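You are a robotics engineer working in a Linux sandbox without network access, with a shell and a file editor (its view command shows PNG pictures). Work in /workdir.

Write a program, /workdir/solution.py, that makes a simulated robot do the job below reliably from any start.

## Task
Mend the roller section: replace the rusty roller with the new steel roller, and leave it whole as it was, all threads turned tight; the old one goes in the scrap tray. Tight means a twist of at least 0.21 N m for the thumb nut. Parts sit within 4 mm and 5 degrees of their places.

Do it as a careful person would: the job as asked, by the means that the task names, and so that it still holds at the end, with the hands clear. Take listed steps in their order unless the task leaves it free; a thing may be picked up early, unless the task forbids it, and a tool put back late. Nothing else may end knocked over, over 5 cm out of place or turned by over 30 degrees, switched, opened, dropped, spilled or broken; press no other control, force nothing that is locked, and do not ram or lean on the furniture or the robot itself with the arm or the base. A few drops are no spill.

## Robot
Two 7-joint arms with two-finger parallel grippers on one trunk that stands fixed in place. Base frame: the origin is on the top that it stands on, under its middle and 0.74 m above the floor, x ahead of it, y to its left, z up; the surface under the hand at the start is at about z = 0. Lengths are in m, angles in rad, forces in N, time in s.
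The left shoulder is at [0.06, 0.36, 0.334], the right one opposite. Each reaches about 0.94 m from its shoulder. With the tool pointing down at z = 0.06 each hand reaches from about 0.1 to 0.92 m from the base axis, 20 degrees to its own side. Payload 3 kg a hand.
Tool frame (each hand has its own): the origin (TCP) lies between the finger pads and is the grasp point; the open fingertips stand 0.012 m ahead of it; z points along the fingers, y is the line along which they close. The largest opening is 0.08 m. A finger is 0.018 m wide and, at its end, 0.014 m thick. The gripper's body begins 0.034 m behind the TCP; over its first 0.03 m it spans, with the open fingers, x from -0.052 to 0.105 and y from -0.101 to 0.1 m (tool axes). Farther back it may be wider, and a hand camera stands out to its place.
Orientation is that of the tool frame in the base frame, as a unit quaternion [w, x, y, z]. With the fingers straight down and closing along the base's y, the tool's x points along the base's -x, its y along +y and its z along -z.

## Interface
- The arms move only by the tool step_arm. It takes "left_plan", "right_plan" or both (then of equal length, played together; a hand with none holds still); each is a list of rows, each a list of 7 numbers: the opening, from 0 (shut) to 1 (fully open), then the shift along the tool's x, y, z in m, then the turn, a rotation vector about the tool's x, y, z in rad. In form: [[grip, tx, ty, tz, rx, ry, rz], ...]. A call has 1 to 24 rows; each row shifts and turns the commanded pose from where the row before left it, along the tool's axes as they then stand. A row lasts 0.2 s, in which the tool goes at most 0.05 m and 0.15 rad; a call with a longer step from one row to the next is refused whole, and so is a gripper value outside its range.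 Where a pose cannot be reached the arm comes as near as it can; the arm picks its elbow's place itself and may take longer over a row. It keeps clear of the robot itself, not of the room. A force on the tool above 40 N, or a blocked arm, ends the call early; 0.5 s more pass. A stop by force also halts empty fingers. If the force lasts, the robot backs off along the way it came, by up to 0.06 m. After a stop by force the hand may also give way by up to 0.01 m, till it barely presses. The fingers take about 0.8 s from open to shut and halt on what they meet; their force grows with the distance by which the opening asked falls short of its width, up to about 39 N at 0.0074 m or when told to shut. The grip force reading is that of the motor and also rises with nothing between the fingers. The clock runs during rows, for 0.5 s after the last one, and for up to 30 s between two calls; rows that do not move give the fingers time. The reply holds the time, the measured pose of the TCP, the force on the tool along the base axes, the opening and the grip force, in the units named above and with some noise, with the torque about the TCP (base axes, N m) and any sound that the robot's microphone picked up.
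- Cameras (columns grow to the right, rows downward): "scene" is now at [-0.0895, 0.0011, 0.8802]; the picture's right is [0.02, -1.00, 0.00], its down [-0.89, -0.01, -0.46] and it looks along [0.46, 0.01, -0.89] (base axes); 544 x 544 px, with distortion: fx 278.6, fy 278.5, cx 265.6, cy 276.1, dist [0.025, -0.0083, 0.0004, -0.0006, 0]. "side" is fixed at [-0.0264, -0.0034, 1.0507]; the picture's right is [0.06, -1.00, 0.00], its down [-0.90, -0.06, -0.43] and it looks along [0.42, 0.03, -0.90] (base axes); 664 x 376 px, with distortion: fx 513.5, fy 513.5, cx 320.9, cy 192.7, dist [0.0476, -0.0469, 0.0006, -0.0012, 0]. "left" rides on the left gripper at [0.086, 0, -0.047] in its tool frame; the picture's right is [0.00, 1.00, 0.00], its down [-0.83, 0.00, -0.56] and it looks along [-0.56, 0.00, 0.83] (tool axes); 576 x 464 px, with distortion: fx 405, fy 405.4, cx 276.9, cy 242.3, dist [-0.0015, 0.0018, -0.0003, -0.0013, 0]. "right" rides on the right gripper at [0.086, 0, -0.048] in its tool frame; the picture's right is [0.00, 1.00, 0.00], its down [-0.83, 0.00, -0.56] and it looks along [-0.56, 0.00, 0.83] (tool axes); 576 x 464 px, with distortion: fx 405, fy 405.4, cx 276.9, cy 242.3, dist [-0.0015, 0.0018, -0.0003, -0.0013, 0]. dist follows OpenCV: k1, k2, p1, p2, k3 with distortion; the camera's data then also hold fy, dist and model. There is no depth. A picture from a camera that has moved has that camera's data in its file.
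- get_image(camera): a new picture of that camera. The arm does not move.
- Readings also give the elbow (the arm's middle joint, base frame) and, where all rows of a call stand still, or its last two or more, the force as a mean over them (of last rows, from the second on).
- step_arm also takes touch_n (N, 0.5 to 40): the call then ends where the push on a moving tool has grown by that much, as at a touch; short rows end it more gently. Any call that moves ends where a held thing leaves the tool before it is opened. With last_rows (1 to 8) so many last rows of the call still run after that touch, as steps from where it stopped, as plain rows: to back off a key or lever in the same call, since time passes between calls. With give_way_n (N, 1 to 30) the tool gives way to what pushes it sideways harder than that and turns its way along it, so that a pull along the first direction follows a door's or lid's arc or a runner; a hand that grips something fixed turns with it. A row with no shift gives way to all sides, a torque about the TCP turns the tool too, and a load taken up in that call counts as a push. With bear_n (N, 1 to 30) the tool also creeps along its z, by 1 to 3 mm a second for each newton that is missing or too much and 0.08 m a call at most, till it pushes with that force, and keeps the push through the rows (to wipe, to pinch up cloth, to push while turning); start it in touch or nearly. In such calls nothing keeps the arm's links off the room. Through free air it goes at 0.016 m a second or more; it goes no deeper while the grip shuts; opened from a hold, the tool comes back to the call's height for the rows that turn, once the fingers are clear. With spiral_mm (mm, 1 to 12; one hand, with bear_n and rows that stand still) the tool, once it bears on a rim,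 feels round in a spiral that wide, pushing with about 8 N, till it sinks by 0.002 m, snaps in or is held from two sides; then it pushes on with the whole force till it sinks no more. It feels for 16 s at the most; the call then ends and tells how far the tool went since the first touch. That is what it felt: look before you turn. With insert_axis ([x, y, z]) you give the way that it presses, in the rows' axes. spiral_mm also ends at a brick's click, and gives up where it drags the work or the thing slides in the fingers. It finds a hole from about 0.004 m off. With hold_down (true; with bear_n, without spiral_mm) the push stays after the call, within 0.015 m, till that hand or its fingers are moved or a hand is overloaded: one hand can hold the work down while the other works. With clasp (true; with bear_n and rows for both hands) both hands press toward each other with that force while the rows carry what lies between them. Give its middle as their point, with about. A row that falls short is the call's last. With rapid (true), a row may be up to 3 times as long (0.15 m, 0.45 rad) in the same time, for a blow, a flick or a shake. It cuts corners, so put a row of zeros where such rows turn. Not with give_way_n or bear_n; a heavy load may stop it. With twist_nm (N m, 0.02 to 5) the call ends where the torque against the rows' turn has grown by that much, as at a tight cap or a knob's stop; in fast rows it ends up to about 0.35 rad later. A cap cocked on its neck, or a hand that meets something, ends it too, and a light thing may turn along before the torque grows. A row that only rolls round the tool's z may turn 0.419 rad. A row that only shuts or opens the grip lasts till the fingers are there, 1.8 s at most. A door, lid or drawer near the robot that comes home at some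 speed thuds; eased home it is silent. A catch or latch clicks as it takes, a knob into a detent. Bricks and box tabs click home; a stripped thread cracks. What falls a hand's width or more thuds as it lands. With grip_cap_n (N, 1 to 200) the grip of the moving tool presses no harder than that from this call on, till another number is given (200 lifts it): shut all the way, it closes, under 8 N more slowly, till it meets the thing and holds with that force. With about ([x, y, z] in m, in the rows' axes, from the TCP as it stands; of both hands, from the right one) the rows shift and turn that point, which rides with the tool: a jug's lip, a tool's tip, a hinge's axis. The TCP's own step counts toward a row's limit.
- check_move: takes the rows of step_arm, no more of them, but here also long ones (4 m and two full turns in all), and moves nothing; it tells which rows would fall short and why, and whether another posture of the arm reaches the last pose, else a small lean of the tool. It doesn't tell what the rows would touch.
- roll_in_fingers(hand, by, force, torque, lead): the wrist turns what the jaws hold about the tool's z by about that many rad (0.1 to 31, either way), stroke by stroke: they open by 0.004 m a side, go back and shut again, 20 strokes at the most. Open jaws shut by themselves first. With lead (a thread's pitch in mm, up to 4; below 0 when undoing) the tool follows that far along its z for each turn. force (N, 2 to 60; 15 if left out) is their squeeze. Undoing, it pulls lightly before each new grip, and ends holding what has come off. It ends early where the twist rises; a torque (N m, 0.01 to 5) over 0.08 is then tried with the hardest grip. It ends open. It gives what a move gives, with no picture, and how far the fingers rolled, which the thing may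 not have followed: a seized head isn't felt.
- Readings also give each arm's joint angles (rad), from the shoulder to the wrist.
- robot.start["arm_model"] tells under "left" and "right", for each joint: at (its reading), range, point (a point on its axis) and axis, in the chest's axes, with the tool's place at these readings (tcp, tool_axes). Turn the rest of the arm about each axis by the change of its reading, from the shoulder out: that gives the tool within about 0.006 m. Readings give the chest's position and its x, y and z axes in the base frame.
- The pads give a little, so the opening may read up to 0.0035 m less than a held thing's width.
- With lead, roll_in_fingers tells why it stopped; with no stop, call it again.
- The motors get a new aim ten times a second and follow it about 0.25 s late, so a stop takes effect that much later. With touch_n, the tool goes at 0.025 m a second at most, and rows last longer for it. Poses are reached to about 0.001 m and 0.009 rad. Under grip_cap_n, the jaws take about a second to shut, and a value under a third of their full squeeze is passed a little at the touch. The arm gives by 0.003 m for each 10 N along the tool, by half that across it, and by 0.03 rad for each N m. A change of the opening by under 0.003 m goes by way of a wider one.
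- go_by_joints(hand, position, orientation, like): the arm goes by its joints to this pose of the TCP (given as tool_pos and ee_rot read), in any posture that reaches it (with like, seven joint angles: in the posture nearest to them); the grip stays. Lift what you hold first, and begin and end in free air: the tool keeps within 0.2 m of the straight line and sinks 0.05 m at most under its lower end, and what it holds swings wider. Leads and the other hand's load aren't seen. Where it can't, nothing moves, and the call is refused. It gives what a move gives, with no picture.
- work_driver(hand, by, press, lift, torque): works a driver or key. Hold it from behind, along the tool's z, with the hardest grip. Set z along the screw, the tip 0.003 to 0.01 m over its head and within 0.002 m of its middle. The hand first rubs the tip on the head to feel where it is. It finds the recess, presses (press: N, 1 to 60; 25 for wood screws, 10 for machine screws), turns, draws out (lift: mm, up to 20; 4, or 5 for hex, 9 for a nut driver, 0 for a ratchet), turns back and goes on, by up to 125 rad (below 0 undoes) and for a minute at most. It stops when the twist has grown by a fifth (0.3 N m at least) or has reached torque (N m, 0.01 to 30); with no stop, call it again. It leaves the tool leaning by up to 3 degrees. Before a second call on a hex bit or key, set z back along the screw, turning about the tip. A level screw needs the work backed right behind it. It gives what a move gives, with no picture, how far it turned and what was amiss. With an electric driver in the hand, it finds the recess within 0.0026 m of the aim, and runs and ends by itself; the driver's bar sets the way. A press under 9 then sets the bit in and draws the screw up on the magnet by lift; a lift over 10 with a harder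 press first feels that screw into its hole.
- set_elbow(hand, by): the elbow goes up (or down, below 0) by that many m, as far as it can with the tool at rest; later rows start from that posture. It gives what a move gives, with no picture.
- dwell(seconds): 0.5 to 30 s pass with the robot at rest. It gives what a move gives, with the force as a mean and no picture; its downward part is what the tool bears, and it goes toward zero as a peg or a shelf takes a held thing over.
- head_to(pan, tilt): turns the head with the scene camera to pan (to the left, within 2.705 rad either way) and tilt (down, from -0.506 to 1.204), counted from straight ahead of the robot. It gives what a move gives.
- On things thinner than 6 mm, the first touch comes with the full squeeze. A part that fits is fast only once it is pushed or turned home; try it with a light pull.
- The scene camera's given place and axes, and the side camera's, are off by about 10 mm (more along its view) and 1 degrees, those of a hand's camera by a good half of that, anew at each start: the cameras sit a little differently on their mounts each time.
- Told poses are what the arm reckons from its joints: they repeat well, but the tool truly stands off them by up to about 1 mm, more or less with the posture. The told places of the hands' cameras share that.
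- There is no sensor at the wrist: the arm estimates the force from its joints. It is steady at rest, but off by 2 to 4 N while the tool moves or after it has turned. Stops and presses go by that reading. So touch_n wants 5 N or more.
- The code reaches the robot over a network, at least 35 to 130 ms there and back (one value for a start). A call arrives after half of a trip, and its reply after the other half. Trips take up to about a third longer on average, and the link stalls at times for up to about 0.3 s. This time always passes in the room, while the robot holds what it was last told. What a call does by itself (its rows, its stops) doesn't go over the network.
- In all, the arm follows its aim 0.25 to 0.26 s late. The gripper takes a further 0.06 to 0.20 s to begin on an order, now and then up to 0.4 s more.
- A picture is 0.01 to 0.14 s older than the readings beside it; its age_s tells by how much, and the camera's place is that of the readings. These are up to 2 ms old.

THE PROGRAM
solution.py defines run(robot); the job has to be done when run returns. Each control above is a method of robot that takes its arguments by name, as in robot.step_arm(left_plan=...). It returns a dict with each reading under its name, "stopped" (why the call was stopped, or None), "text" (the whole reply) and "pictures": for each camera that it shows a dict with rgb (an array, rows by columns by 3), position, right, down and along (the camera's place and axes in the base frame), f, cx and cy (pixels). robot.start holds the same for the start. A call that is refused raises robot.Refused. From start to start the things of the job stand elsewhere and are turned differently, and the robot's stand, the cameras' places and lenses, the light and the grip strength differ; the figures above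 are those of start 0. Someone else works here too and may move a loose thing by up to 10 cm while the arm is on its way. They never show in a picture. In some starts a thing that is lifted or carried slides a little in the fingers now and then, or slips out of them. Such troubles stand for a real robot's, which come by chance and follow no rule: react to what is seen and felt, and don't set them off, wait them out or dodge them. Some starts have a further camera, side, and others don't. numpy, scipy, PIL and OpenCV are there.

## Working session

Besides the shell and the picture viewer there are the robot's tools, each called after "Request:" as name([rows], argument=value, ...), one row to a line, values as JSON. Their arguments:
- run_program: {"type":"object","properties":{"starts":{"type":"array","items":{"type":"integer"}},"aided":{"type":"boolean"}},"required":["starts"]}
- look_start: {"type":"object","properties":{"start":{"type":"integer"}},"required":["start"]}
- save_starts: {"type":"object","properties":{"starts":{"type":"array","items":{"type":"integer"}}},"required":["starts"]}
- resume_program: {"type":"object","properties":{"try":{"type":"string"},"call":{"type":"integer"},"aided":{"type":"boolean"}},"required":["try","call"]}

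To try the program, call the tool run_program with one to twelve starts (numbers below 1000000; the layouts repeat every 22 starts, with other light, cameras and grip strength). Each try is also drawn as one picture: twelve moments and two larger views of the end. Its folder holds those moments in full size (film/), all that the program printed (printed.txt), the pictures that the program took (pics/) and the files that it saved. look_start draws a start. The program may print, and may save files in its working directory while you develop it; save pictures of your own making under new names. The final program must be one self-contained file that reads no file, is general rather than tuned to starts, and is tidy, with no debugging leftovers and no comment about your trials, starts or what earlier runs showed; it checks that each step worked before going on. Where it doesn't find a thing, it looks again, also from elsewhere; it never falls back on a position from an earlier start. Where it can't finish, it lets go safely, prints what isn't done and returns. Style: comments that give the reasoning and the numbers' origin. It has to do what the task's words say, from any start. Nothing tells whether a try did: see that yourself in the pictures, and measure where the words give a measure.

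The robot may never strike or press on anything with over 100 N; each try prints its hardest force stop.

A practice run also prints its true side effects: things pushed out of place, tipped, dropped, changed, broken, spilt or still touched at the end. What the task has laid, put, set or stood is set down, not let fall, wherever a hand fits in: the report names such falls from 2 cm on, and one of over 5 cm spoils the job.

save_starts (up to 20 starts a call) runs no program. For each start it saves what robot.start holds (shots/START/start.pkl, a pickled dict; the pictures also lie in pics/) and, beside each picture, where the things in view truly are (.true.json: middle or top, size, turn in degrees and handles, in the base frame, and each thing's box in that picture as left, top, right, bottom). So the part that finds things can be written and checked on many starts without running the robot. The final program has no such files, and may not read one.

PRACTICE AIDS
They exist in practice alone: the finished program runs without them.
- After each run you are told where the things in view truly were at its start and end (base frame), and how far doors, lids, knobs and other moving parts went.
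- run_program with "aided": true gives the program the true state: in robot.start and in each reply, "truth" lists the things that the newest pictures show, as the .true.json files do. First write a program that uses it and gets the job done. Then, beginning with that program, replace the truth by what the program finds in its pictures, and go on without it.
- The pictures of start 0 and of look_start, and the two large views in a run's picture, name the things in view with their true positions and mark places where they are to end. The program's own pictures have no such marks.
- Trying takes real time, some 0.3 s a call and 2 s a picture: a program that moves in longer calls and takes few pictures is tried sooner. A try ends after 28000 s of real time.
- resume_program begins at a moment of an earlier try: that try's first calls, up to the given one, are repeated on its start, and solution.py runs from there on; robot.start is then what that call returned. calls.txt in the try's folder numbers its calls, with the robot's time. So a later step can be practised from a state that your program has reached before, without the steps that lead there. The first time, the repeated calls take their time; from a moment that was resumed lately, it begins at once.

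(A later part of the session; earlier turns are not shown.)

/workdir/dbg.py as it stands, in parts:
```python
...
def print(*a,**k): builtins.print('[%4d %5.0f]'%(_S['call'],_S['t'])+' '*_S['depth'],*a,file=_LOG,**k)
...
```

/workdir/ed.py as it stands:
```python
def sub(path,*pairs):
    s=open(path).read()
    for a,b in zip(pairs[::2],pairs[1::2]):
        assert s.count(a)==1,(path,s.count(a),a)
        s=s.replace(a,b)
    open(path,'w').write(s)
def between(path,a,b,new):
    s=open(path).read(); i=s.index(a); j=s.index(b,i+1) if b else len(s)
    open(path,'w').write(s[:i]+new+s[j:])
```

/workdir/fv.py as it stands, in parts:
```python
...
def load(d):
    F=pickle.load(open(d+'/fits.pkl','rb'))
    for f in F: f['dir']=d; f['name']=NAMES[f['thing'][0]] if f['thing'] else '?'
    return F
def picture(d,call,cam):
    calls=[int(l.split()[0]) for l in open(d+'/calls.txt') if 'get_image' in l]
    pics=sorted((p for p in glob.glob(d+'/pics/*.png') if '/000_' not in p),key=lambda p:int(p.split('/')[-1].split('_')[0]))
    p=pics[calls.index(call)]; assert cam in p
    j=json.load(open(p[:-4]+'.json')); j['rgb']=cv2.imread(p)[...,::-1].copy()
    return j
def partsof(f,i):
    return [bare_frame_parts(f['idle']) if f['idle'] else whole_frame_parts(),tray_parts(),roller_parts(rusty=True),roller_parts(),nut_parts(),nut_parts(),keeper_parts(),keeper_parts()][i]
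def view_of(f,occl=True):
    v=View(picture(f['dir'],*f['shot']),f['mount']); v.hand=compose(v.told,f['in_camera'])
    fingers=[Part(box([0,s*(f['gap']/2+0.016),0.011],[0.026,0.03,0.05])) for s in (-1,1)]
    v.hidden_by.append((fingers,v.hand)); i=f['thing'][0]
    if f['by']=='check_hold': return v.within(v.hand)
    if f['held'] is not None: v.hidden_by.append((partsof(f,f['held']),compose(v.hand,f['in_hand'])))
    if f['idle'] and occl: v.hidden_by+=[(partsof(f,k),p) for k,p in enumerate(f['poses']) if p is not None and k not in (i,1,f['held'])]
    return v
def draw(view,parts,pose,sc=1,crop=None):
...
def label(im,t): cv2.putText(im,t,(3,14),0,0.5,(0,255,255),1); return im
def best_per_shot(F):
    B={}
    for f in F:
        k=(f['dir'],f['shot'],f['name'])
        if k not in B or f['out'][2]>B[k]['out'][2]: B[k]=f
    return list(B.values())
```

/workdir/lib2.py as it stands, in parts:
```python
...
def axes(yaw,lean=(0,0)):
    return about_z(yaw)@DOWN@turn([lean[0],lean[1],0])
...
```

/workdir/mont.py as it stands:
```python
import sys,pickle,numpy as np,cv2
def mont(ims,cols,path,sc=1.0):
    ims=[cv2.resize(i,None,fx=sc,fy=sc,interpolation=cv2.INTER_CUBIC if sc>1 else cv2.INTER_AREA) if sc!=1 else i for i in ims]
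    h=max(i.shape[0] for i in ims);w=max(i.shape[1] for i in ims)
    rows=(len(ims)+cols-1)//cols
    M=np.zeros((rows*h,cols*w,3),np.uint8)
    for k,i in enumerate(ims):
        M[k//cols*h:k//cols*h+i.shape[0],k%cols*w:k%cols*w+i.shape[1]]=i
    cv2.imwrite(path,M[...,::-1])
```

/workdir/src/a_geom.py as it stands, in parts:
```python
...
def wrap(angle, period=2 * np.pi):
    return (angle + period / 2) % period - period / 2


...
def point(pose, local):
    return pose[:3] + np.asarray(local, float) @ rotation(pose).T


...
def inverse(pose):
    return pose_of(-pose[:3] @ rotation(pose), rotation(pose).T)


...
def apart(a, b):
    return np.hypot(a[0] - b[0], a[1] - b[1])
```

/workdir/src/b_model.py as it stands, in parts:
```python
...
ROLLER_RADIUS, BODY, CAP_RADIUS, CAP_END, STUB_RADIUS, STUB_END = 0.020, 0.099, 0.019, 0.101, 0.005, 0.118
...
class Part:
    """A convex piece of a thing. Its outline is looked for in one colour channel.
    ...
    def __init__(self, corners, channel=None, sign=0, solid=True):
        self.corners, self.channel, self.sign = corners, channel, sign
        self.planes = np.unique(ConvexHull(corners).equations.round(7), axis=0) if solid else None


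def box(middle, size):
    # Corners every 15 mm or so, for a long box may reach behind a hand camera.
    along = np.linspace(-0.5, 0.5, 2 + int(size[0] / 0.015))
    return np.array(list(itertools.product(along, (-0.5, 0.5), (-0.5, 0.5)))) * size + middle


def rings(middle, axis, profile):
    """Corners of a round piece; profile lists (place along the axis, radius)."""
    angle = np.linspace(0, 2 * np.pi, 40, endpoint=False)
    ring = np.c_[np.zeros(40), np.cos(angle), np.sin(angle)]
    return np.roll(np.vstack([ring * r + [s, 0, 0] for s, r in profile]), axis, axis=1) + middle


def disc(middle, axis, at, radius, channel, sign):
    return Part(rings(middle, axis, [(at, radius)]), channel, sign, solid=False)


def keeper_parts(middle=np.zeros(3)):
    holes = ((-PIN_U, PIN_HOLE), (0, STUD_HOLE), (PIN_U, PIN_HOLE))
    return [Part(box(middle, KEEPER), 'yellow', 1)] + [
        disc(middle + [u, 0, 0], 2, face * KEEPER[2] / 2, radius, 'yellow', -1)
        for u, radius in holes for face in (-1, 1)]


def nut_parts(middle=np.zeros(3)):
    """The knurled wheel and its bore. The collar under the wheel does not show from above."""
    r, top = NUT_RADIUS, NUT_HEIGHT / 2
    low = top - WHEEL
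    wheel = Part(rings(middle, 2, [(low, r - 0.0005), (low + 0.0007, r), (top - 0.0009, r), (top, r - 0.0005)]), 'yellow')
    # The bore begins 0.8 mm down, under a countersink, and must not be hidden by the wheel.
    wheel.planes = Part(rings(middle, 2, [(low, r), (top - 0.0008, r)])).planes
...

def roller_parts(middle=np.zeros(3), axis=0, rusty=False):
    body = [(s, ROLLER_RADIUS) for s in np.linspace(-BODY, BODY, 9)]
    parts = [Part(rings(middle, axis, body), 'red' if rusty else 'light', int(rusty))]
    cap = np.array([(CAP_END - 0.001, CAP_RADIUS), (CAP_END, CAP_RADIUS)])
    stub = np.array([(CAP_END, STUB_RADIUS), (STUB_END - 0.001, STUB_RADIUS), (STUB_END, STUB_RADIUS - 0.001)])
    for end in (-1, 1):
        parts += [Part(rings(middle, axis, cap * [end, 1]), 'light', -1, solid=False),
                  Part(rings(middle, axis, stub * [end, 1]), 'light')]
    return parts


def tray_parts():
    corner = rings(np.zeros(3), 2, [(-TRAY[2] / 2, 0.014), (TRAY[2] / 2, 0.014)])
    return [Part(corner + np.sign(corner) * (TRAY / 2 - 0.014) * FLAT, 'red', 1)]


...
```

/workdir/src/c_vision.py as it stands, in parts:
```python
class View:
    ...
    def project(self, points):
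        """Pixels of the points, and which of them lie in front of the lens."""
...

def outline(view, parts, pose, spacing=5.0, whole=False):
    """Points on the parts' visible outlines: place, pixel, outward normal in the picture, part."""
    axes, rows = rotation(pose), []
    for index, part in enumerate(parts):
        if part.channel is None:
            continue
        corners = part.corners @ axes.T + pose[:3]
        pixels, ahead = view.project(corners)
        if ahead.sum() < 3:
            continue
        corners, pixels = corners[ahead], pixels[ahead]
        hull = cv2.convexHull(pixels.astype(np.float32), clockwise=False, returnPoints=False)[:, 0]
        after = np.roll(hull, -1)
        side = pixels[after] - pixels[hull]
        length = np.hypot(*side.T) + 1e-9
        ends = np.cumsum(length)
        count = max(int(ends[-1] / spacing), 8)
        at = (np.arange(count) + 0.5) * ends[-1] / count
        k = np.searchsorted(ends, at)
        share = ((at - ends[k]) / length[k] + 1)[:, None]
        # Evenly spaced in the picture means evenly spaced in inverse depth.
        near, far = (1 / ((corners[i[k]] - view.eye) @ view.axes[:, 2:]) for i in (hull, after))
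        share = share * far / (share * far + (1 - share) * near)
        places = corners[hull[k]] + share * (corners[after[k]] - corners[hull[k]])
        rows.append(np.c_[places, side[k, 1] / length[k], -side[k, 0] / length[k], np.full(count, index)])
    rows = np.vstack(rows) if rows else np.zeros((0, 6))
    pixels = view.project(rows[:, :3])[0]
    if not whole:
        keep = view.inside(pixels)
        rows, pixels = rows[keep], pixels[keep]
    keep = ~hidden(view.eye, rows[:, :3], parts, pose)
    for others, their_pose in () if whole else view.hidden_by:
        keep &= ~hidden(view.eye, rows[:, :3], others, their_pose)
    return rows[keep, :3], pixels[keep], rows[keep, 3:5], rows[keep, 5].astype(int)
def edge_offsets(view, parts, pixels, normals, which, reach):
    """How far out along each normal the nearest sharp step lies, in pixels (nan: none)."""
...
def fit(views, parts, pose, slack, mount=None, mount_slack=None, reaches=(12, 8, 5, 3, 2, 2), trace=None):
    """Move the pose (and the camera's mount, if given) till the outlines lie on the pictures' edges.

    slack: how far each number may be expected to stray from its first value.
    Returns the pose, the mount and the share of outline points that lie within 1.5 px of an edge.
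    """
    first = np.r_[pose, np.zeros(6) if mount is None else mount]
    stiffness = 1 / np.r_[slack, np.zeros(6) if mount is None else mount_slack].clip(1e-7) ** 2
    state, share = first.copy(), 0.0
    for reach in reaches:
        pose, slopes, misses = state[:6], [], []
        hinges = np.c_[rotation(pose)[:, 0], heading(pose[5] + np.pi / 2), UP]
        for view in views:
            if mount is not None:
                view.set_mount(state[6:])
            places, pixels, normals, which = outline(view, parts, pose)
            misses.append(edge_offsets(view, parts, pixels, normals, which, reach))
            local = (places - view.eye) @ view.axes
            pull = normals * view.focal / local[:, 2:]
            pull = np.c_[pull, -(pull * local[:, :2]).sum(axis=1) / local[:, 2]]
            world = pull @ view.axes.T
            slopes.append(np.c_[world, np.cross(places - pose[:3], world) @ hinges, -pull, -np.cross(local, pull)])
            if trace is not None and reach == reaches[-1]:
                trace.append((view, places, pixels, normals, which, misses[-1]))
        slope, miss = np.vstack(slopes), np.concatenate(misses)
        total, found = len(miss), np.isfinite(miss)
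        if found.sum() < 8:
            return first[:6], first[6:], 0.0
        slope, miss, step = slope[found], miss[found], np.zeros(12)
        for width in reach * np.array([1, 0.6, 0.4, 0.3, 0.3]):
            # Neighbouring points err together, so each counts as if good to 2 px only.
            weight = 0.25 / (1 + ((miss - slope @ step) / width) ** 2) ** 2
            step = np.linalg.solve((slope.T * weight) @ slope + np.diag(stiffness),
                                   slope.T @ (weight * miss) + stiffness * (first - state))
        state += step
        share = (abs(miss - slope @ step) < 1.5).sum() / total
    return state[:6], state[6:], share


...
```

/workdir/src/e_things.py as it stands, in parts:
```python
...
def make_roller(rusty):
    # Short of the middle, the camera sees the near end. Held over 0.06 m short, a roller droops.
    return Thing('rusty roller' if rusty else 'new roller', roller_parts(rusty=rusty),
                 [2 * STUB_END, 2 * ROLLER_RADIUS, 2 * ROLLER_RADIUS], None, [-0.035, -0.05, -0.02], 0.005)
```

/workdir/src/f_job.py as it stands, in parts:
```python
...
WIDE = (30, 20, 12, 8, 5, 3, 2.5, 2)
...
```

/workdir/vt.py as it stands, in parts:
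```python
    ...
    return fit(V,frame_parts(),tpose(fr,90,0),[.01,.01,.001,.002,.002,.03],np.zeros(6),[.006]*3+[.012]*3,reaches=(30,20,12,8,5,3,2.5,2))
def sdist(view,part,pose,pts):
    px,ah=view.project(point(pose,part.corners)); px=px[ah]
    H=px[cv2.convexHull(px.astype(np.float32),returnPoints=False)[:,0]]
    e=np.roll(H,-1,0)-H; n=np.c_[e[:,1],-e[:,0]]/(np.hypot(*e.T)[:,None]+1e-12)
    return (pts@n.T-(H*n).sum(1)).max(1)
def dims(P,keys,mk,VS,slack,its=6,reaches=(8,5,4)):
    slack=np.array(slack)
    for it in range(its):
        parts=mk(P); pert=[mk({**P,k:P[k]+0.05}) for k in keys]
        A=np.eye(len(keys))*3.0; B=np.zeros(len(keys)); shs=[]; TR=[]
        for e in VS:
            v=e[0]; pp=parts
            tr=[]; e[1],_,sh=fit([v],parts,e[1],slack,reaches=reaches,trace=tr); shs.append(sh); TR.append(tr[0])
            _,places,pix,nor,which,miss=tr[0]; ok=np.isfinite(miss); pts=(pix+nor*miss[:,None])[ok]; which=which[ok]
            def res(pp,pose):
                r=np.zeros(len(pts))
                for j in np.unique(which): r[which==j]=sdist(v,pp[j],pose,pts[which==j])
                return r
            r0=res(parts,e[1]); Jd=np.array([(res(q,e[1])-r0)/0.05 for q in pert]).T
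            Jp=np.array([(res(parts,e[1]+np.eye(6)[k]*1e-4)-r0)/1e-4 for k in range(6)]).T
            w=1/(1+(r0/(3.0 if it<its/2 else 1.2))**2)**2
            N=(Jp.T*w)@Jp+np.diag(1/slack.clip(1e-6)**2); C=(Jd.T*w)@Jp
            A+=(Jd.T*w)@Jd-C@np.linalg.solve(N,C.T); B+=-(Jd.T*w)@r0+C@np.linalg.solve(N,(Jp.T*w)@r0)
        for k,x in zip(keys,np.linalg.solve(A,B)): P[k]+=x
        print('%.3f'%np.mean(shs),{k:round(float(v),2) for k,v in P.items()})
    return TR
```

View /workdir/v/a.png

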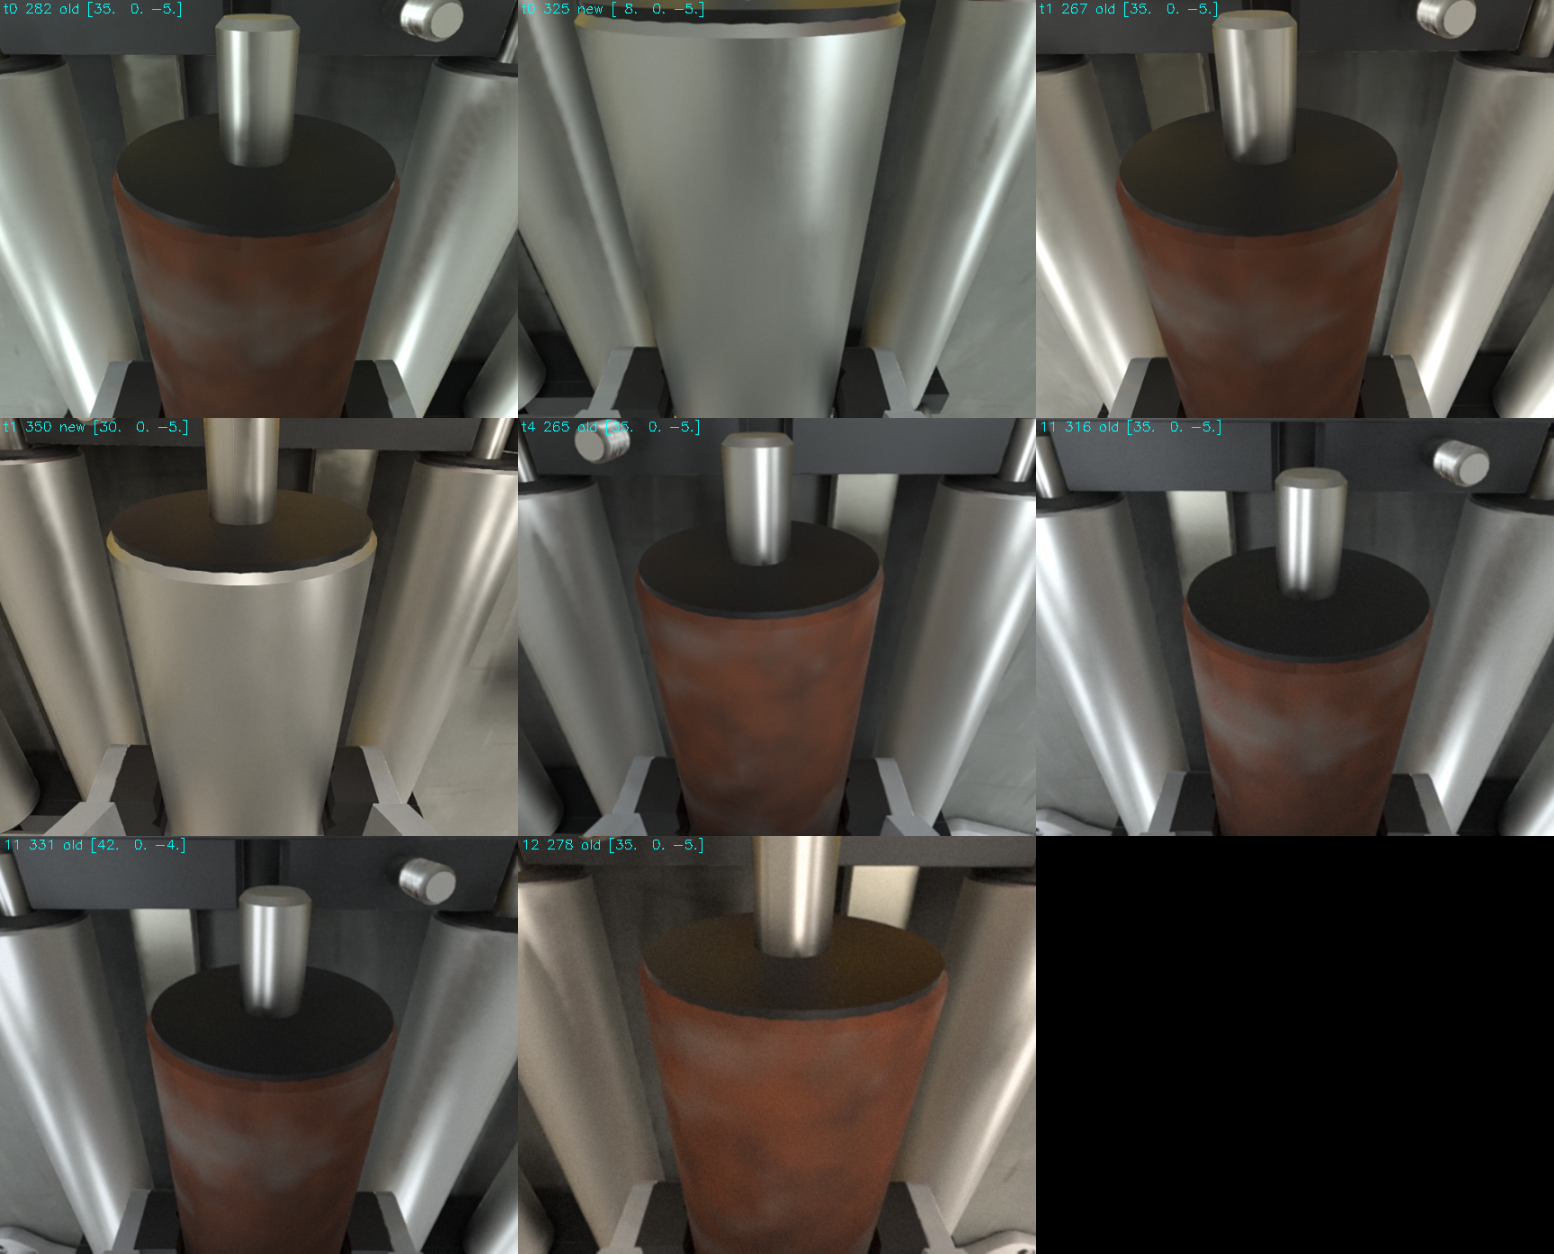

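```bash
cd /workdir; cat > t12.py <<'E'
from fv import *
ims=[]
for s,calls in ((0,(262,265,326,373)),(1,()),(12,())):
    F=best_per_shot(load('runs/015_start%d'%s))
    print(s,[(f['shot'][0],f['name']) for f in F if f['name'] in('old','new','frame') and f['idle']][:30])
F=best_per_shot(load('runs/015_start0'))
for c in (262,326,373,378):
    ims.append(label(picture('runs/015_start0',c,'left' if c<300 else 'right')['rgb'],str(c)))
mont(ims,2,'v/a.png',1.35)
E
python3 t12.py
```

```text
0 [(262, 'old'), (265, 'old'), (282, 'old'), (291, 'old'), (294, 'old'), (304, 'new'), (307, 'new'), (325, 'new'), (326, 'frame'), (335, 'new'), (340, 'new'), (343, 'new'), (361, 'new'), (362, 'frame'), (373, 'new'), (378, 'new'), (381, 'new'), (399, 'new'), (400, 'frame'), (408, 'new'), (413, 'new'), (416, 'new'), (434, 'new'), (435, 'frame'), (448, 'new'), (453, 'new'), (456, 'new')]
1 [(251, 'old'), (254, 'old'), (267, 'old'), (276, 'old'), (279, 'old'), (289, 'new'), (313, 'new'), (329, 'new'), (332, 'new'), (350, 'new'), (351, 'frame'), (360, 'new'), (365, 'new'), (368, 'new'), (386, 'new'), (387, 'frame'), (400, 'new'), (405, 'new'), (408, 'new'), (423, 'new'), (424, 'frame'), (437, 'new'), (442, 'new'), (445, 'new'), (462, 'new'), (463, 'frame'), (476, 'new'), (481, 'new'), (484, 'new'), (500, 'new')]
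12 [(258, 'old'), (261, 'old'), (278, 'old'), (287, 'old'), (295, 'old'), (298, 'old'), (304, 'old'), (307, 'old'), (315, 'old'), (318, 'old'), (333, 'old'), (336, 'old'), (339, 'old'), (347, 'old'), (353, 'old'), (356, 'old'), (359, 'old'), (362, 'old')]
```

View /workdir/v/a.png

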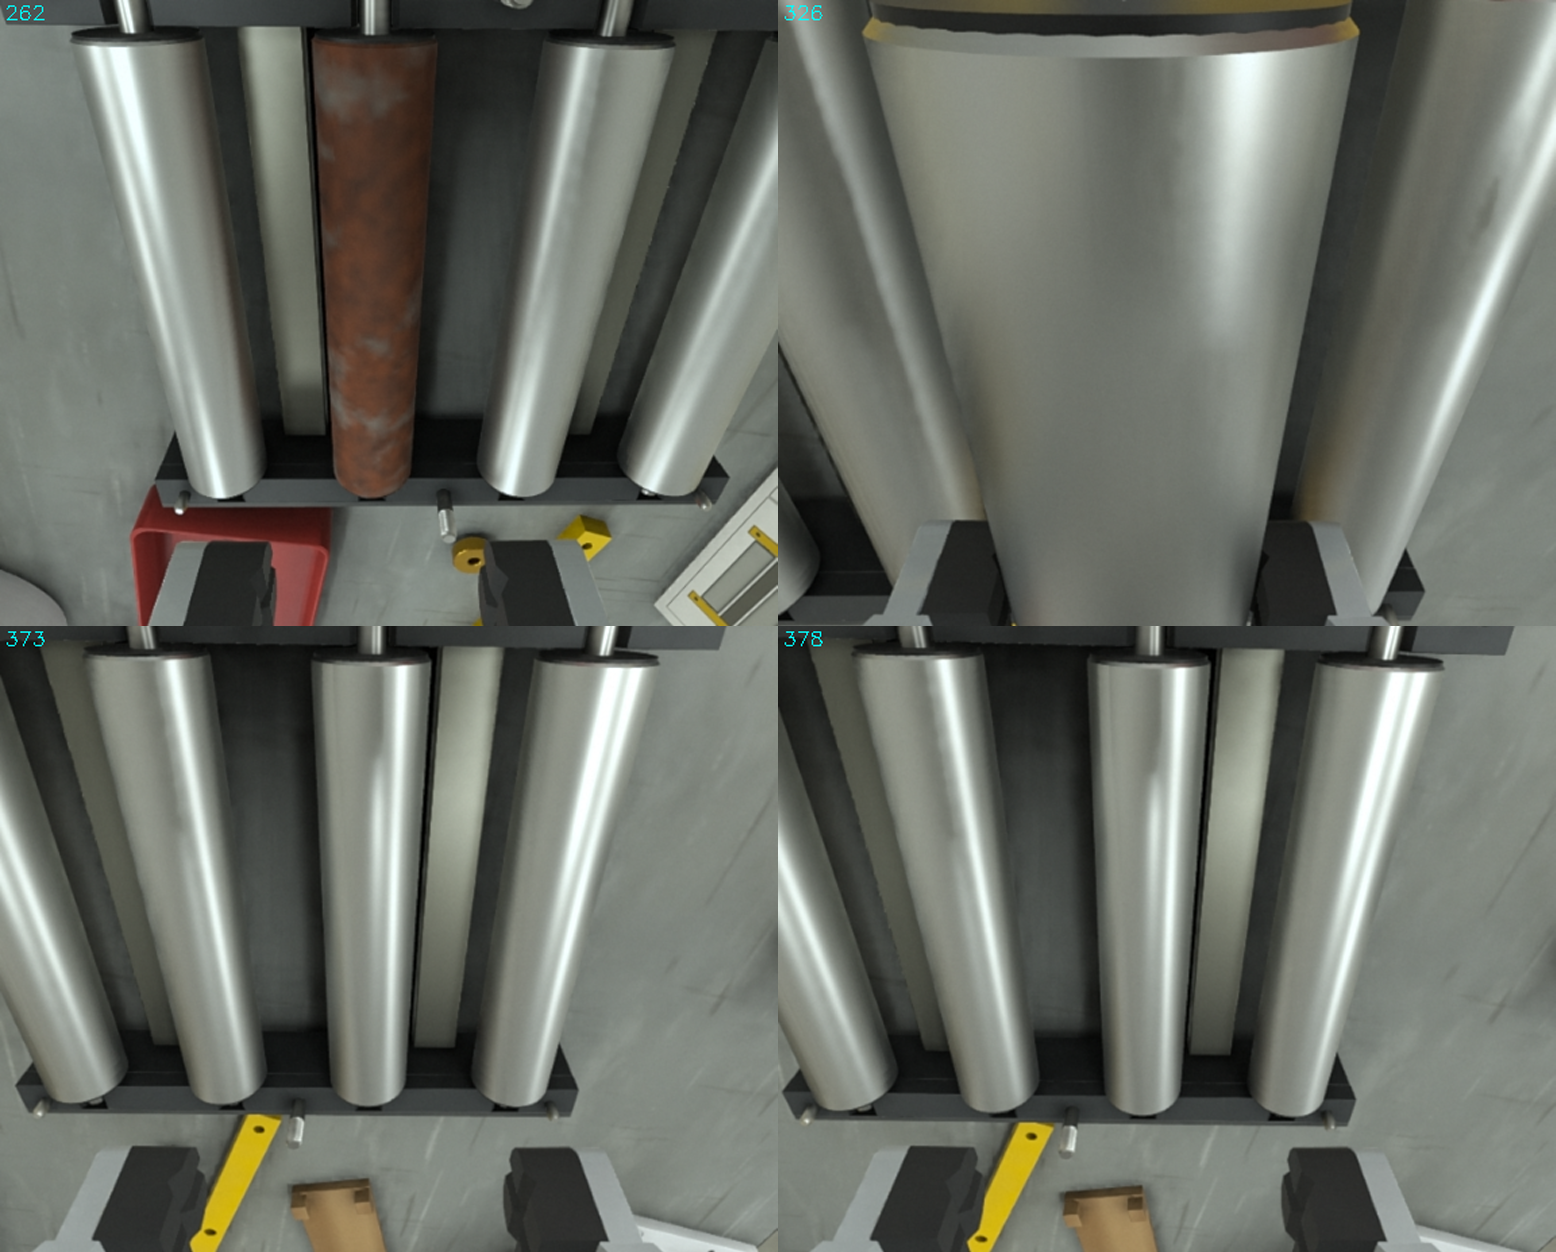

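```bash
cd /workdir; cp -r src src_v1; cat > e1.py <<'E'
from ed import *
sub('src/b_model.py','''        self.planes = np.unique(ConvexHull(corners).equations.round(7), axis=0) if solid else None
''','''        self.planes = np.unique(ConvexHull(corners).equations.round(7), axis=0) if solid else None

    def rim(self, view, pose):
        """Points along its outline, clockwise in the picture."""
        corners = point(pose, self.corners)
        pixels, ahead = view.project(corners)
        if ahead.sum() < 3:
            return corners[:0]
        hull = cv2.convexHull(pixels[ahead].astype(np.float32), clockwise=False, returnPoints=False)[:, 0]
        return corners[ahead][np.r_[hull, hull[0]]]


class Sleeve(Part):
    """One border of the half of a roller's body that faces the camera.

    Borders 0 and 2 are the long edges; 1 and 3 are the arcs where the body meets the dark end caps.
    """

    def __init__(self, middle, axis, border, channel, sign):
        body = rings(middle, axis, [(-BODY, ROLLER_RADIUS), (BODY, ROLLER_RADIUS)])
        super().__init__(body, channel, sign, solid=border == 0)
        self.middle, self.axis, self.border = middle, axis, border

    def rim(self, view, pose):
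        _, y, z = np.roll(point(inverse(pose), view.eye) - self.middle, -self.axis)
        spread = np.arccos(min(ROLLER_RADIUS / np.hypot(y, z), 1))
        sense, run = (1 if self.border < 2 else -1), np.linspace(-1, 1, 17)
        along, across, radius = (BODY + 0.001, 0.9 * run, CAP_RADIUS) if self.border % 2 else (BODY * run, -1, ROLLER_RADIUS)
        angle = np.arctan2(z, y) + sense * spread * across + 0 * run
        local = np.c_[sense * along + 0 * run, radius * np.cos(angle), radius * np.sin(angle)]
        places = point(pose, np.roll(local, self.axis, axis=1) + self.middle)
        return places[view.project(places)[1]]
''')
between('src/b_model.py','def roller_parts','def tray_parts','''def roller_parts(middle=np.zeros(3), axis=0, rusty=False):
    stub = np.array([(CAP_END, STUB_RADIUS), (STUB_END - 0.001, STUB_RADIUS), (STUB_END, STUB_RADIUS - 0.001)])
    return ([Sleeve(middle, axis, border, 'red' if rusty else 'light', 0) for border in (0, 2)]
            + [Sleeve(middle, axis, border, 'light', 1) for border in (1, 3)]
            + [Part(rings(middle, axis, stub * [end, 1]), 'light') for end in (1, -1)])


''')
between('src/c_vision.py','def outline','    rows = np.vstack(rows) if','''def outline(view, parts, pose, spacing=5.0, whole=False):
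    """Points on the parts' visible outlines: place, pixel, outward normal in the picture, part."""
    rows = []
    for index, part in enumerate(parts):
        rim = part.rim(view, pose) if part.channel else []
        if len(rim) < 2:
            continue
        side = np.diff(view.project(rim)[0], axis=0)
        length = np.hypot(*side.T) + 1e-9
        ends = np.cumsum(length)
        count = max(int(ends[-1] / spacing), 8)
        at = (np.arange(count) + 0.5) * ends[-1] / count
        k = np.searchsorted(ends, at)
        share = ((at - ends[k]) / length[k] + 1)[:, None]
        # Evenly spaced in the picture means evenly spaced in inverse depth.
        near, far = (1 / ((rim[i] - view.eye) @ view.axes[:, 2:]) for i in (k, k + 1))
        share = share * far / (share * far + (1 - share) * near)
        places = rim[k] + share * (rim[k + 1] - rim[k])
        rows.append(np.c_[places, side[k, 1] / length[k], -side[k, 0] / length[k], np.full(count, index)])
''')
sub('src/c_vision.py',"pose, slopes, misses = state[:6], [], []","pose, slopes, misses, worths = state[:6], [], [], []",
"            local = (places - view.eye) @ view.axes\n            pull","            worths.append(1 / np.sqrt(np.bincount(which)[which]))\n            local = (places - view.eye) @ view.axes\n            pull",
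"""        slope, miss = np.vstack(slopes), np.concatenate(misses)
        total, found = len(miss), np.isfinite(miss)
""","""        slope, miss, worth = np.vstack(slopes), np.concatenate(misses), np.concatenate(worths)
        found = np.isfinite(miss)
""","share = (abs(miss - slope @ step) < 1.5).sum() / total","share = worth[found] @ (abs(miss - slope @ step) < 1.5) / worth.sum()",
"    Returns the pose, the mount and the share of outline points that lie within 1.5 px of an edge.\n",
"    Returns the pose, the mount and the share of the outline that lies within 1.5 px of an edge.\n    Short outlines count for more in it: a long edge alone would fit many a thing.\n")
E
python3 e1.py
cat >> fv.py <<'E'
def truth_of(f,name,near):
    N={'new':'steel roller','old':'rusty roller','frame':'roller section frame','tray':'scrap tray','nut':'thumb nut','keeper':'yellow keeper bar'}[name.rstrip('01')]
    T=[t for t in f['truth'] if t['name']==N and 'centre' in t]
    if not T: return None
    t=min(T,key=lambda t:np.linalg.norm(np.array(t['centre'])-near[:3]))
    yaw=np.radians(t['yaw']+(90 if name.rstrip('01') in('frame','keeper') else 0)); yaw=near[5]+wrap(yaw-near[5],np.pi)
    return np.r_[np.array(t['centre'])*([1,1,0] if name=='frame' else 1),0,0,yaw],t['tilt']
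def per(v,parts,pose):
    _,px,n,w=outline(v,parts,pose); m=edge_offsets(v,parts,px,n,w,2)
    return ' '.join('%d:%d/%d'%(i,(abs(m[w==i])<1.5).sum(),(w==i).sum()) for i in np.unique(w))
E
cat > t13.py <<'E'
from fv import *
ims=[]
for s in (0,1,4,11,12):
    F=best_per_shot(load('runs/015_start%d'%s)); n=0
    for f in F:
        if f['name'] not in('old','new') or f['by']=='check_hold': continue
        tr=truth_of(f,f['name'],f['guess'])
        if tr is None or tr[1]>1 or apart(tr[0],f['guess'])>0.06: continue
        n+=1
        if n>7: break
        v=view_of(f); parts=partsof(f,f['thing'][0])
        p,_,sh=fit([v],parts,tr[0]+[.002,-.002,0,0,0,.01],[.01,.01,.002,0,.01,.03],reaches=WIDE)
        print(s,f['shot'],f['name'],'%.2f'%sh,((p-tr[0])*1000).round(1),per(v,parts,p))
        ims.append(label(draw(v,parts,p),'%d %d %.2f'%(s,f['shot'][0],sh)))
mont(ims[:20],5,'v/a.png',0.68)
E
python3 t13.py
```

```text
0 (262, 'left') old 0.89 [ 0.6 -1.1  0.5 -0.  -4.7  2.2] 0:62/63 1:63/63 2:17/17 3:9/10 4:4/14 5:1/1
0 (265, 'left') old 0.92 [ 0.3  0.9  0.2 -0.  -0.3  2.7] 0:73/73 1:73/73 2:33/39 4:33/42
0 (291, 'left') old 0.56 [ 0.6 -0.3  0.1 -0.  -0.1  2.2] 0:62/66 1:7/66 2:14/15 3:6/11 4:5/24 5:4/4
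0 (294, 'left') old 0.64 [ 0.6  0.   0.1 -0.   0.6  3.2] 0:62/76 1:23/80 2:15/17 3:15/16 4:4/12 5:8/11
0 (304, 'right') new 0.86 [-0.6  0.7  0.4 -0.  -0.5  5.7] 0:33/67 1:66/67 2:13/13 3:14/14 4:10/10 5:11/11
0 (307, 'right') new 0.93 [ 0.9 -2.4  0.9  0.  -3.6  3.6] 0:90/92 1:80/91
0 (373, 'right') new 0.86 [-0.2  1.8  1.1 -0.   0.8  9.7] 0:62/62 1:62/62 2:10/10 3:8/16 4:2/2 5:5/11
1 (251, 'left') old 0.85 [-0.  -1.5  0.3 -0.  -2.2  1.6] 0:63/63 1:62/62 2:17/17 3:5/11 4:2/11 5:1/1
1 (254, 'left') old 0.90 [-0.1  0.5 -0.1 -0.  -0.9  2.1] 0:72/74 1:74/74 2:34/39 4:26/39
1 (276, 'left') old 0.51 [-0.2 -1.   0.2 -0.  -0.5  5.8] 0:60/66 1:4/66 2:10/15 3:6/11 4:5/25 5:4/4
1 (289, 'right') new 0.93 [-0.1  0.8 -0.5  0.   0.8 -8.7] 0:66/75 1:71/72 2:11/13 3:13/13 4:5/5 5:11/11
1 (313, 'right') new 0.96 [ 0.2  0.4  0.2 -0.  -0.2 -7.7] 0:40/40 1:40/40 3:31/31 5:34/40
1 (329, 'right') new 0.88 [ 0.1  2.  -0.6 -0.   1.2  6.1] 0:57/65 1:64/65 2:10/11 3:15/15 4:3/5 5:16/24
1 (332, 'right') new 0.96 [-0.4  1.4  0.1 -0.  -0.   6. ] 0:77/77 1:78/78 3:37/37 5:26/32
4 (245, 'left') old 0.86 [ 0.1  0.  -0.8  0.  -2.1 -0.9] 0:64/64 1:54/64 2:10/11 3:9/15 4:3/4 5:21/23
4 (248, 'left') old 0.96 [ 0.  -0.5  0.2  0.   0.7 -1.1] 0:65/70 1:70/70 3:35/36 5:53/55
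4 (274, 'left') old 0.70 [ 0.2 -1.   0.5  0.  -4.   4. ] 0:58/60 1:31/60 2:13/16 3:9/10 4:2/15 5:1/1
4 (277, 'left') old 0.53 [-0.3 -0.9  0.   0.  -0.1  4.8] 0:62/62 1:6/60 3:4/10 5:2/3
4 (283, 'left') old 0.59 [-0.4 -0.4  0.  -0.   0.3  3.8] 0:58/59 1:4/57 3:7/11 5:4/4
4 (286, 'left') old 0.58 [-0.2 -1.3  0.1 -0.  -0.6  3.8] 0:62/62 1:10/60 2:13/17 3:8/11 4:2/17 5:2/2
4 (289, 'left') old 0.56 [-0.3  0.2  0.   0.   0.5  5.3] 0:70/74 1:4/56 3:11/15 5:3/7
11 (296, 'left') old 0.76 [ 0.2 -0.5  0.9 -0.   0.5  6.3] 0:60/61 1:60/61 2:7/17 3:6/10 4:5/15 5:1/1
11 (299, 'left') old 0.95 [ 0.5  1.1  0.1  0.  -4.1  7.4] 0:68/69 1:69/70 2:37/37 4:45/56
11 (612, 'left') old 0.58 [ 0.8  1.3  0.6 -0.   3.4 -6.6] 0:40/46 1:4/45 2:15/15 3:6/7 4:8/21
11 (624, 'left') old 0.68 [ 0.1 -1.  -0.4 -0.  -2.4 -7.5] 0:62/62 1:13/64 2:12/16 3:9/12 4:17/24 5:2/2
11 (700, 'left') old 0.61 [-0.2 -1.1 -0.3  0.  -1.3 -7.2] 0:54/57 1:10/59 2:12/15 3:6/11 4:11/22 5:3/3
11 (768, 'right') old 0.57 [ 0.7 -1.7 -0.3  0.   1.4 -2.7] 0:36/65 1:3/64 2:11/12 3:12/14 4:10/12 5:7/8
11 (1048, 'right') old 0.32 [ 4.1 -1.9 -0.5  0.  -1.6 20.7] 0:19/64 1:15/63 2:9/13 3:2/13 4:11/11 5:2/10
12 (258, 'left') old 0.87 [ 0.   0.   0.3 -0.   0.5  2.3] 0:69/70 1:58/71 2:14/14 3:14/15 4:9/11 5:6/11
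12 (261, 'left') old 0.89 [-0.3 -0.2  0.4 -0.  -0.6  1.8] 0:77/78 1:75/77 3:37/39 5:18/34
12 (287, 'left') old 0.66 [-0.2 -1.4  0.5 -0.  -1.7 16.1] 0:50/64 1:26/64 2:15/17 3:10/11 4:3/8 5:1/1
12 (295, 'left') old 0.64 [-0.3 -1.4  0.3  0.   0.8 16.2] 0:60/61 1:13/59 2:13/16 3:7/10 4:4/11 5:3/3
12 (298, 'left') old 0.89 [-0.3  1.   1.  -0.  -0.  15.4] 0:55/60 1:62/62 3:7/11 5:3/4
12 (304, 'left') old 0.39 [ 0.7 -0.7  0.4  0.   0.9 -1.9] 0:22/58 1:8/56 3:7/12 5:4/4
12 (307, 'left') old 0.74 [ 0.3  0.  -0.1 -0.  -0.7 17. ] 0:2/19 1:69/83 2:28/31 4:21/23
```

View /workdir/v/a.png

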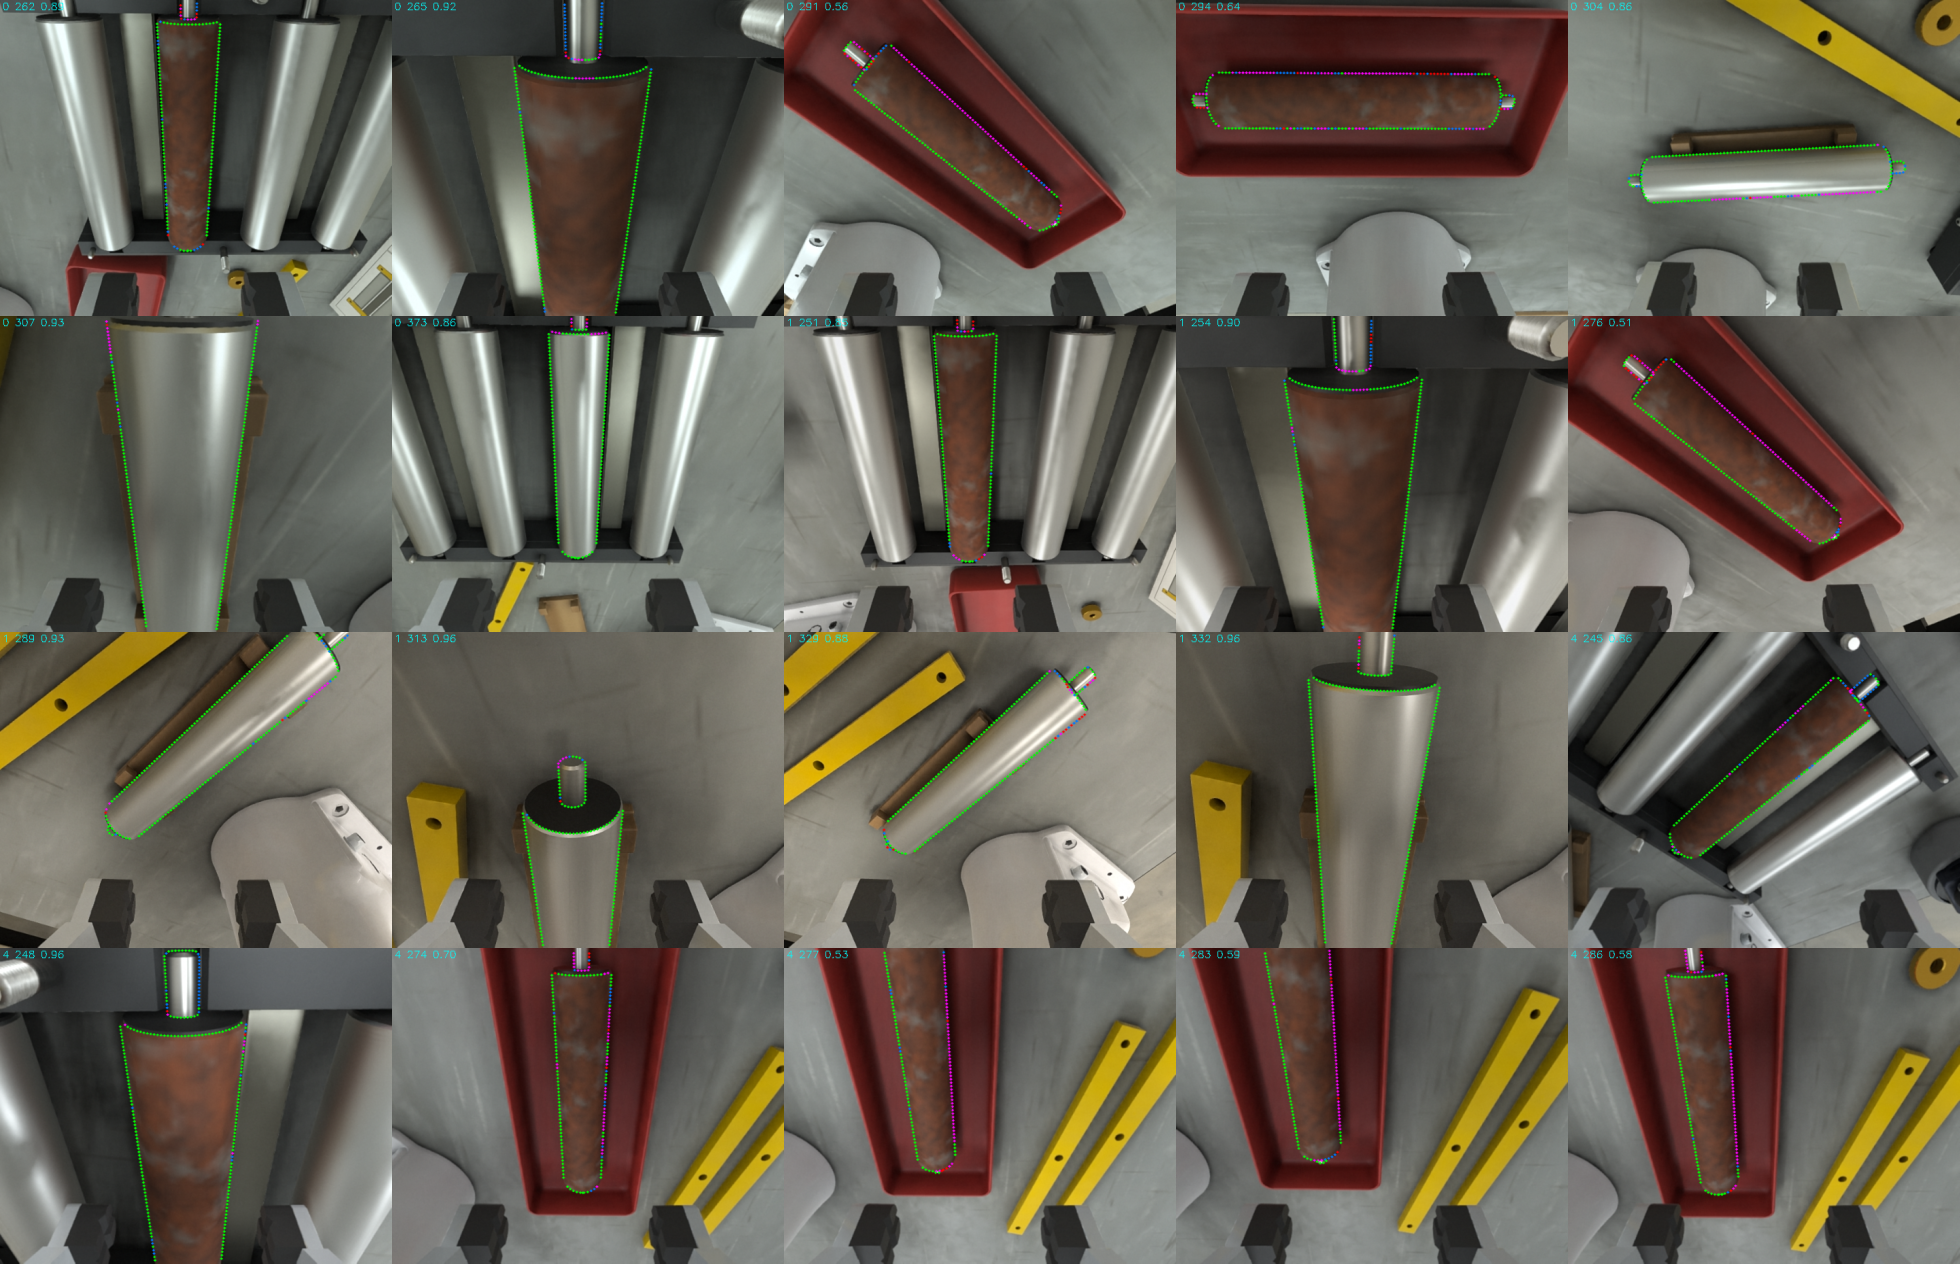

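```bash
cd /workdir; python3 - <<'E'
from ed import *
sub('src/b_model.py',"def roller_parts(middle=np.zeros(3), axis=0, rusty=False):","def roller_parts(middle=np.zeros(3), axis=0):",
"""    return ([Sleeve(middle, axis, border, 'red' if rusty else 'light', 0) for border in (0, 2)]
            + [Sleeve(middle, axis, border, 'light', 1) for border in (1, 3)]
""","""    return ([Sleeve(middle, axis, border) for border in range(4)]
""","    def __init__(self, middle, axis, border, channel, sign):","    def __init__(self, middle, axis, border):",
"super().__init__(body, channel, sign, solid=border == 0)","super().__init__(body, 'light', border % 2, solid=border == 0)")
sub('src/e_things.py',"roller_parts(rusty=rusty)","roller_parts()")
sub('fv.py',"roller_parts(rusty=True)","roller_parts()")
between('vt.py','def sdist','def dims','''def sdist(view,part,pose,pts):
    H=view.project(part.rim(view,pose))[0]
    if len(H)<2: return np.zeros(len(pts))
    a=H[:-1]; e=np.diff(H,axis=0); L=np.hypot(*e.T)+1e-12; n=np.c_[e[:,1],-e[:,0]]/L[:,None]
    d=pts[:,None]-a; t=np.clip((d*e).sum(2)/L**2,0,1); k=np.linalg.norm(d-t[...,None]*e,axis=2).argmin(1)
    return ((pts-a[k])*n[k]).sum(1)
''')
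E
python3 t13.py | awk '{print $1,$2,$4,$5,$(NF-5),$(NF-4),$(NF-3),$(NF-2),$(NF-1),$NF}' | grep old
cat > t14.py <<'E'
from fv import *
import vt
VS=[]
for s in (0,1,4,11,12):
    F=best_per_shot(load('runs/015_start%d'%s)); n=0
    for f in F:
        if f['name'] not in('old','new'): continue
        v=view_of(f)
        if f['by']=='check_hold':
            if abs(f['guess'][0]-0.035)<0.008 and n<9: VS.append([v,f['out'][0].copy()])
            continue
        tr=truth_of(f,f['name'],f['guess'])
        if tr is None or tr[1]>1 or apart(tr[0],f['guess'])>0.06 or tr[0][2]<0.027: continue
        n+=1
        if n<8: VS.append([v,tr[0]])
print(len(VS))
def mk(P):
    d={k:v/1000 for k,v in P.items()}; o=np.zeros(3)
    class S(Sleeve):
        def rim(s,view,pose):
            g=globals(); old=g['BODY'],g['CAP_RADIUS']; g['BODY'],g['CAP_RADIUS']=d['arc']-0.001,d['ar']
            r=Sleeve.rim(s,view,pose); g['BODY'],g['CAP_RADIUS']=old; return r
    stub=np.array([(d['cap'],d['sr']),(d['end']-0.001,d['sr']),(d['end'],d['sr']-0.001)])
    return [S(o,0,b) for b in range(4)]+[Part(rings(o,0,stub*[e,1]),'light') for e in (1,-1)]
P=dict(arc=100,ar=19,cap=101,sr=5,end=118)
vt.dims(P,list(P),mk,VS,[.005,.005,.001,0,.005,.02],6)
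E
python3 t14.py
```

```text
0 (262, old 0.88 0:63/63 1:17/17 2:61/63 3:8/10 4:4/14 5:1/1
0 (265, old 0.78 2. ] 0:71/73 1:33/39 2:38/73 4:33/42
0 (291, old 0.72 0:47/66 1:14/16 2:65/66 3:4/11 4:6/25 5:4/4
0 (294, old 0.85 0:67/76 1:15/17 2:78/80 3:15/16 4:5/12 5:8/11
1 (251, old 0.50 0:47/62 1:11/17 2:21/62 3:5/10 4:3/11 5:1/1
1 (254, old 0.79 2. ] 0:66/74 1:34/39 2:64/74 4:19/39
1 (276, old 0.69 0:46/66 1:11/15 2:65/66 3:4/11 4:5/25 5:4/4
4 (245, old 0.84 0:64/64 1:10/11 2:52/65 3:8/15 4:3/4 5:20/23
4 (248, old 0.93 -3.1 -0.3] 0:64/70 2:69/70 3:34/36 5:43/48
4 (274, old 0.71 0:36/60 1:14/16 2:54/60 3:9/10 4:2/15 5:1/1
4 (277, old 0.68 -0.1 4.6] 0:32/62 2:58/60 3:4/10 5:2/3
4 (283, old 0.65 0.2 4.2] 0:23/60 2:55/57 3:3/11 5:4/4
4 (286, old 0.64 0:29/62 1:13/17 2:58/60 3:8/11 4:2/17 5:2/2
4 (289, old 0.76 -0.2 5.9] 0:52/75 2:54/56 3:11/15 5:3/7
11 (296, old 0.53 0:40/60 1:14/17 2:24/60 3:5/11 4:5/17 5:1/1
11 (299, old 0.84 -3.1 5.1] 0:63/69 1:37/37 2:46/69 4:49/56
11 (612, old 0.75 -6.3] 0:29/46 1:15/15 2:44/45 3:6/7 4:7/21
11 (624, old 0.77 0:53/62 1:12/16 2:63/64 3:5/12 4:16/24 5:1/2
11 (700, old 0.76 0:47/58 1:12/15 2:59/60 3:5/11 4:11/22 5:2/3
11 (768, old 0.87 0:65/65 1:11/12 2:44/64 3:13/14 4:11/12 5:7/8
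11 (1048, old 0.93 0:64/64 1:10/13 2:62/63 3:12/13 4:10/11 5:8/10
12 (258, old 0.48 0:62/70 1:4/14 2:21/70 3:5/14 4:4/11 5:6/10
12 (261, old 0.80 -1.2 1.7] 0:53/77 2:77/77 3:37/39 5:18/34
12 (287, old 0.78 0:43/64 1:15/17 2:59/64 3:10/11 4:2/8 5:1/1
12 (295, old 0.74 0:38/61 1:13/16 2:57/59 3:6/10 4:4/11 5:3/3
12 (298, old 0.71 -0.1 14.3] 0:44/60 2:38/62 3:7/10 5:3/3
12 (304, old 0.80 -0.3 16.4] 0:48/59 2:53/56 3:5/12 5:3/4
12 (307, old 0.76 -1.5 17.8] 0:16/17 1:27/31 2:48/84 4:19/22
29
0.848 {'arc': 100.0, 'ar': 19.0, 'cap': 101.06, 'sr': 5.0, 'end': 117.99}
0.854 {'arc': 100.0, 'ar': 19.0, 'cap': 101.06, 'sr': 5.0, 'end': 117.99}
0.853 {'arc': 100.0, 'ar': 19.0, 'cap': 101.06, 'sr': 5.0, 'end': 117.99}
0.854 {'arc': 100.0, 'ar': 19.0, 'cap': 101.06, 'sr': 5.01, 'end': 118.0}
0.854 {'arc': 100.0, 'ar': 19.0, 'cap': 101.06, 'sr': 5.02, 'end': 118.0}
0.853 {'arc': 100.0, 'ar': 19.0, 'cap': 101.06, 'sr': 5.02, 'end': 118.0}
```

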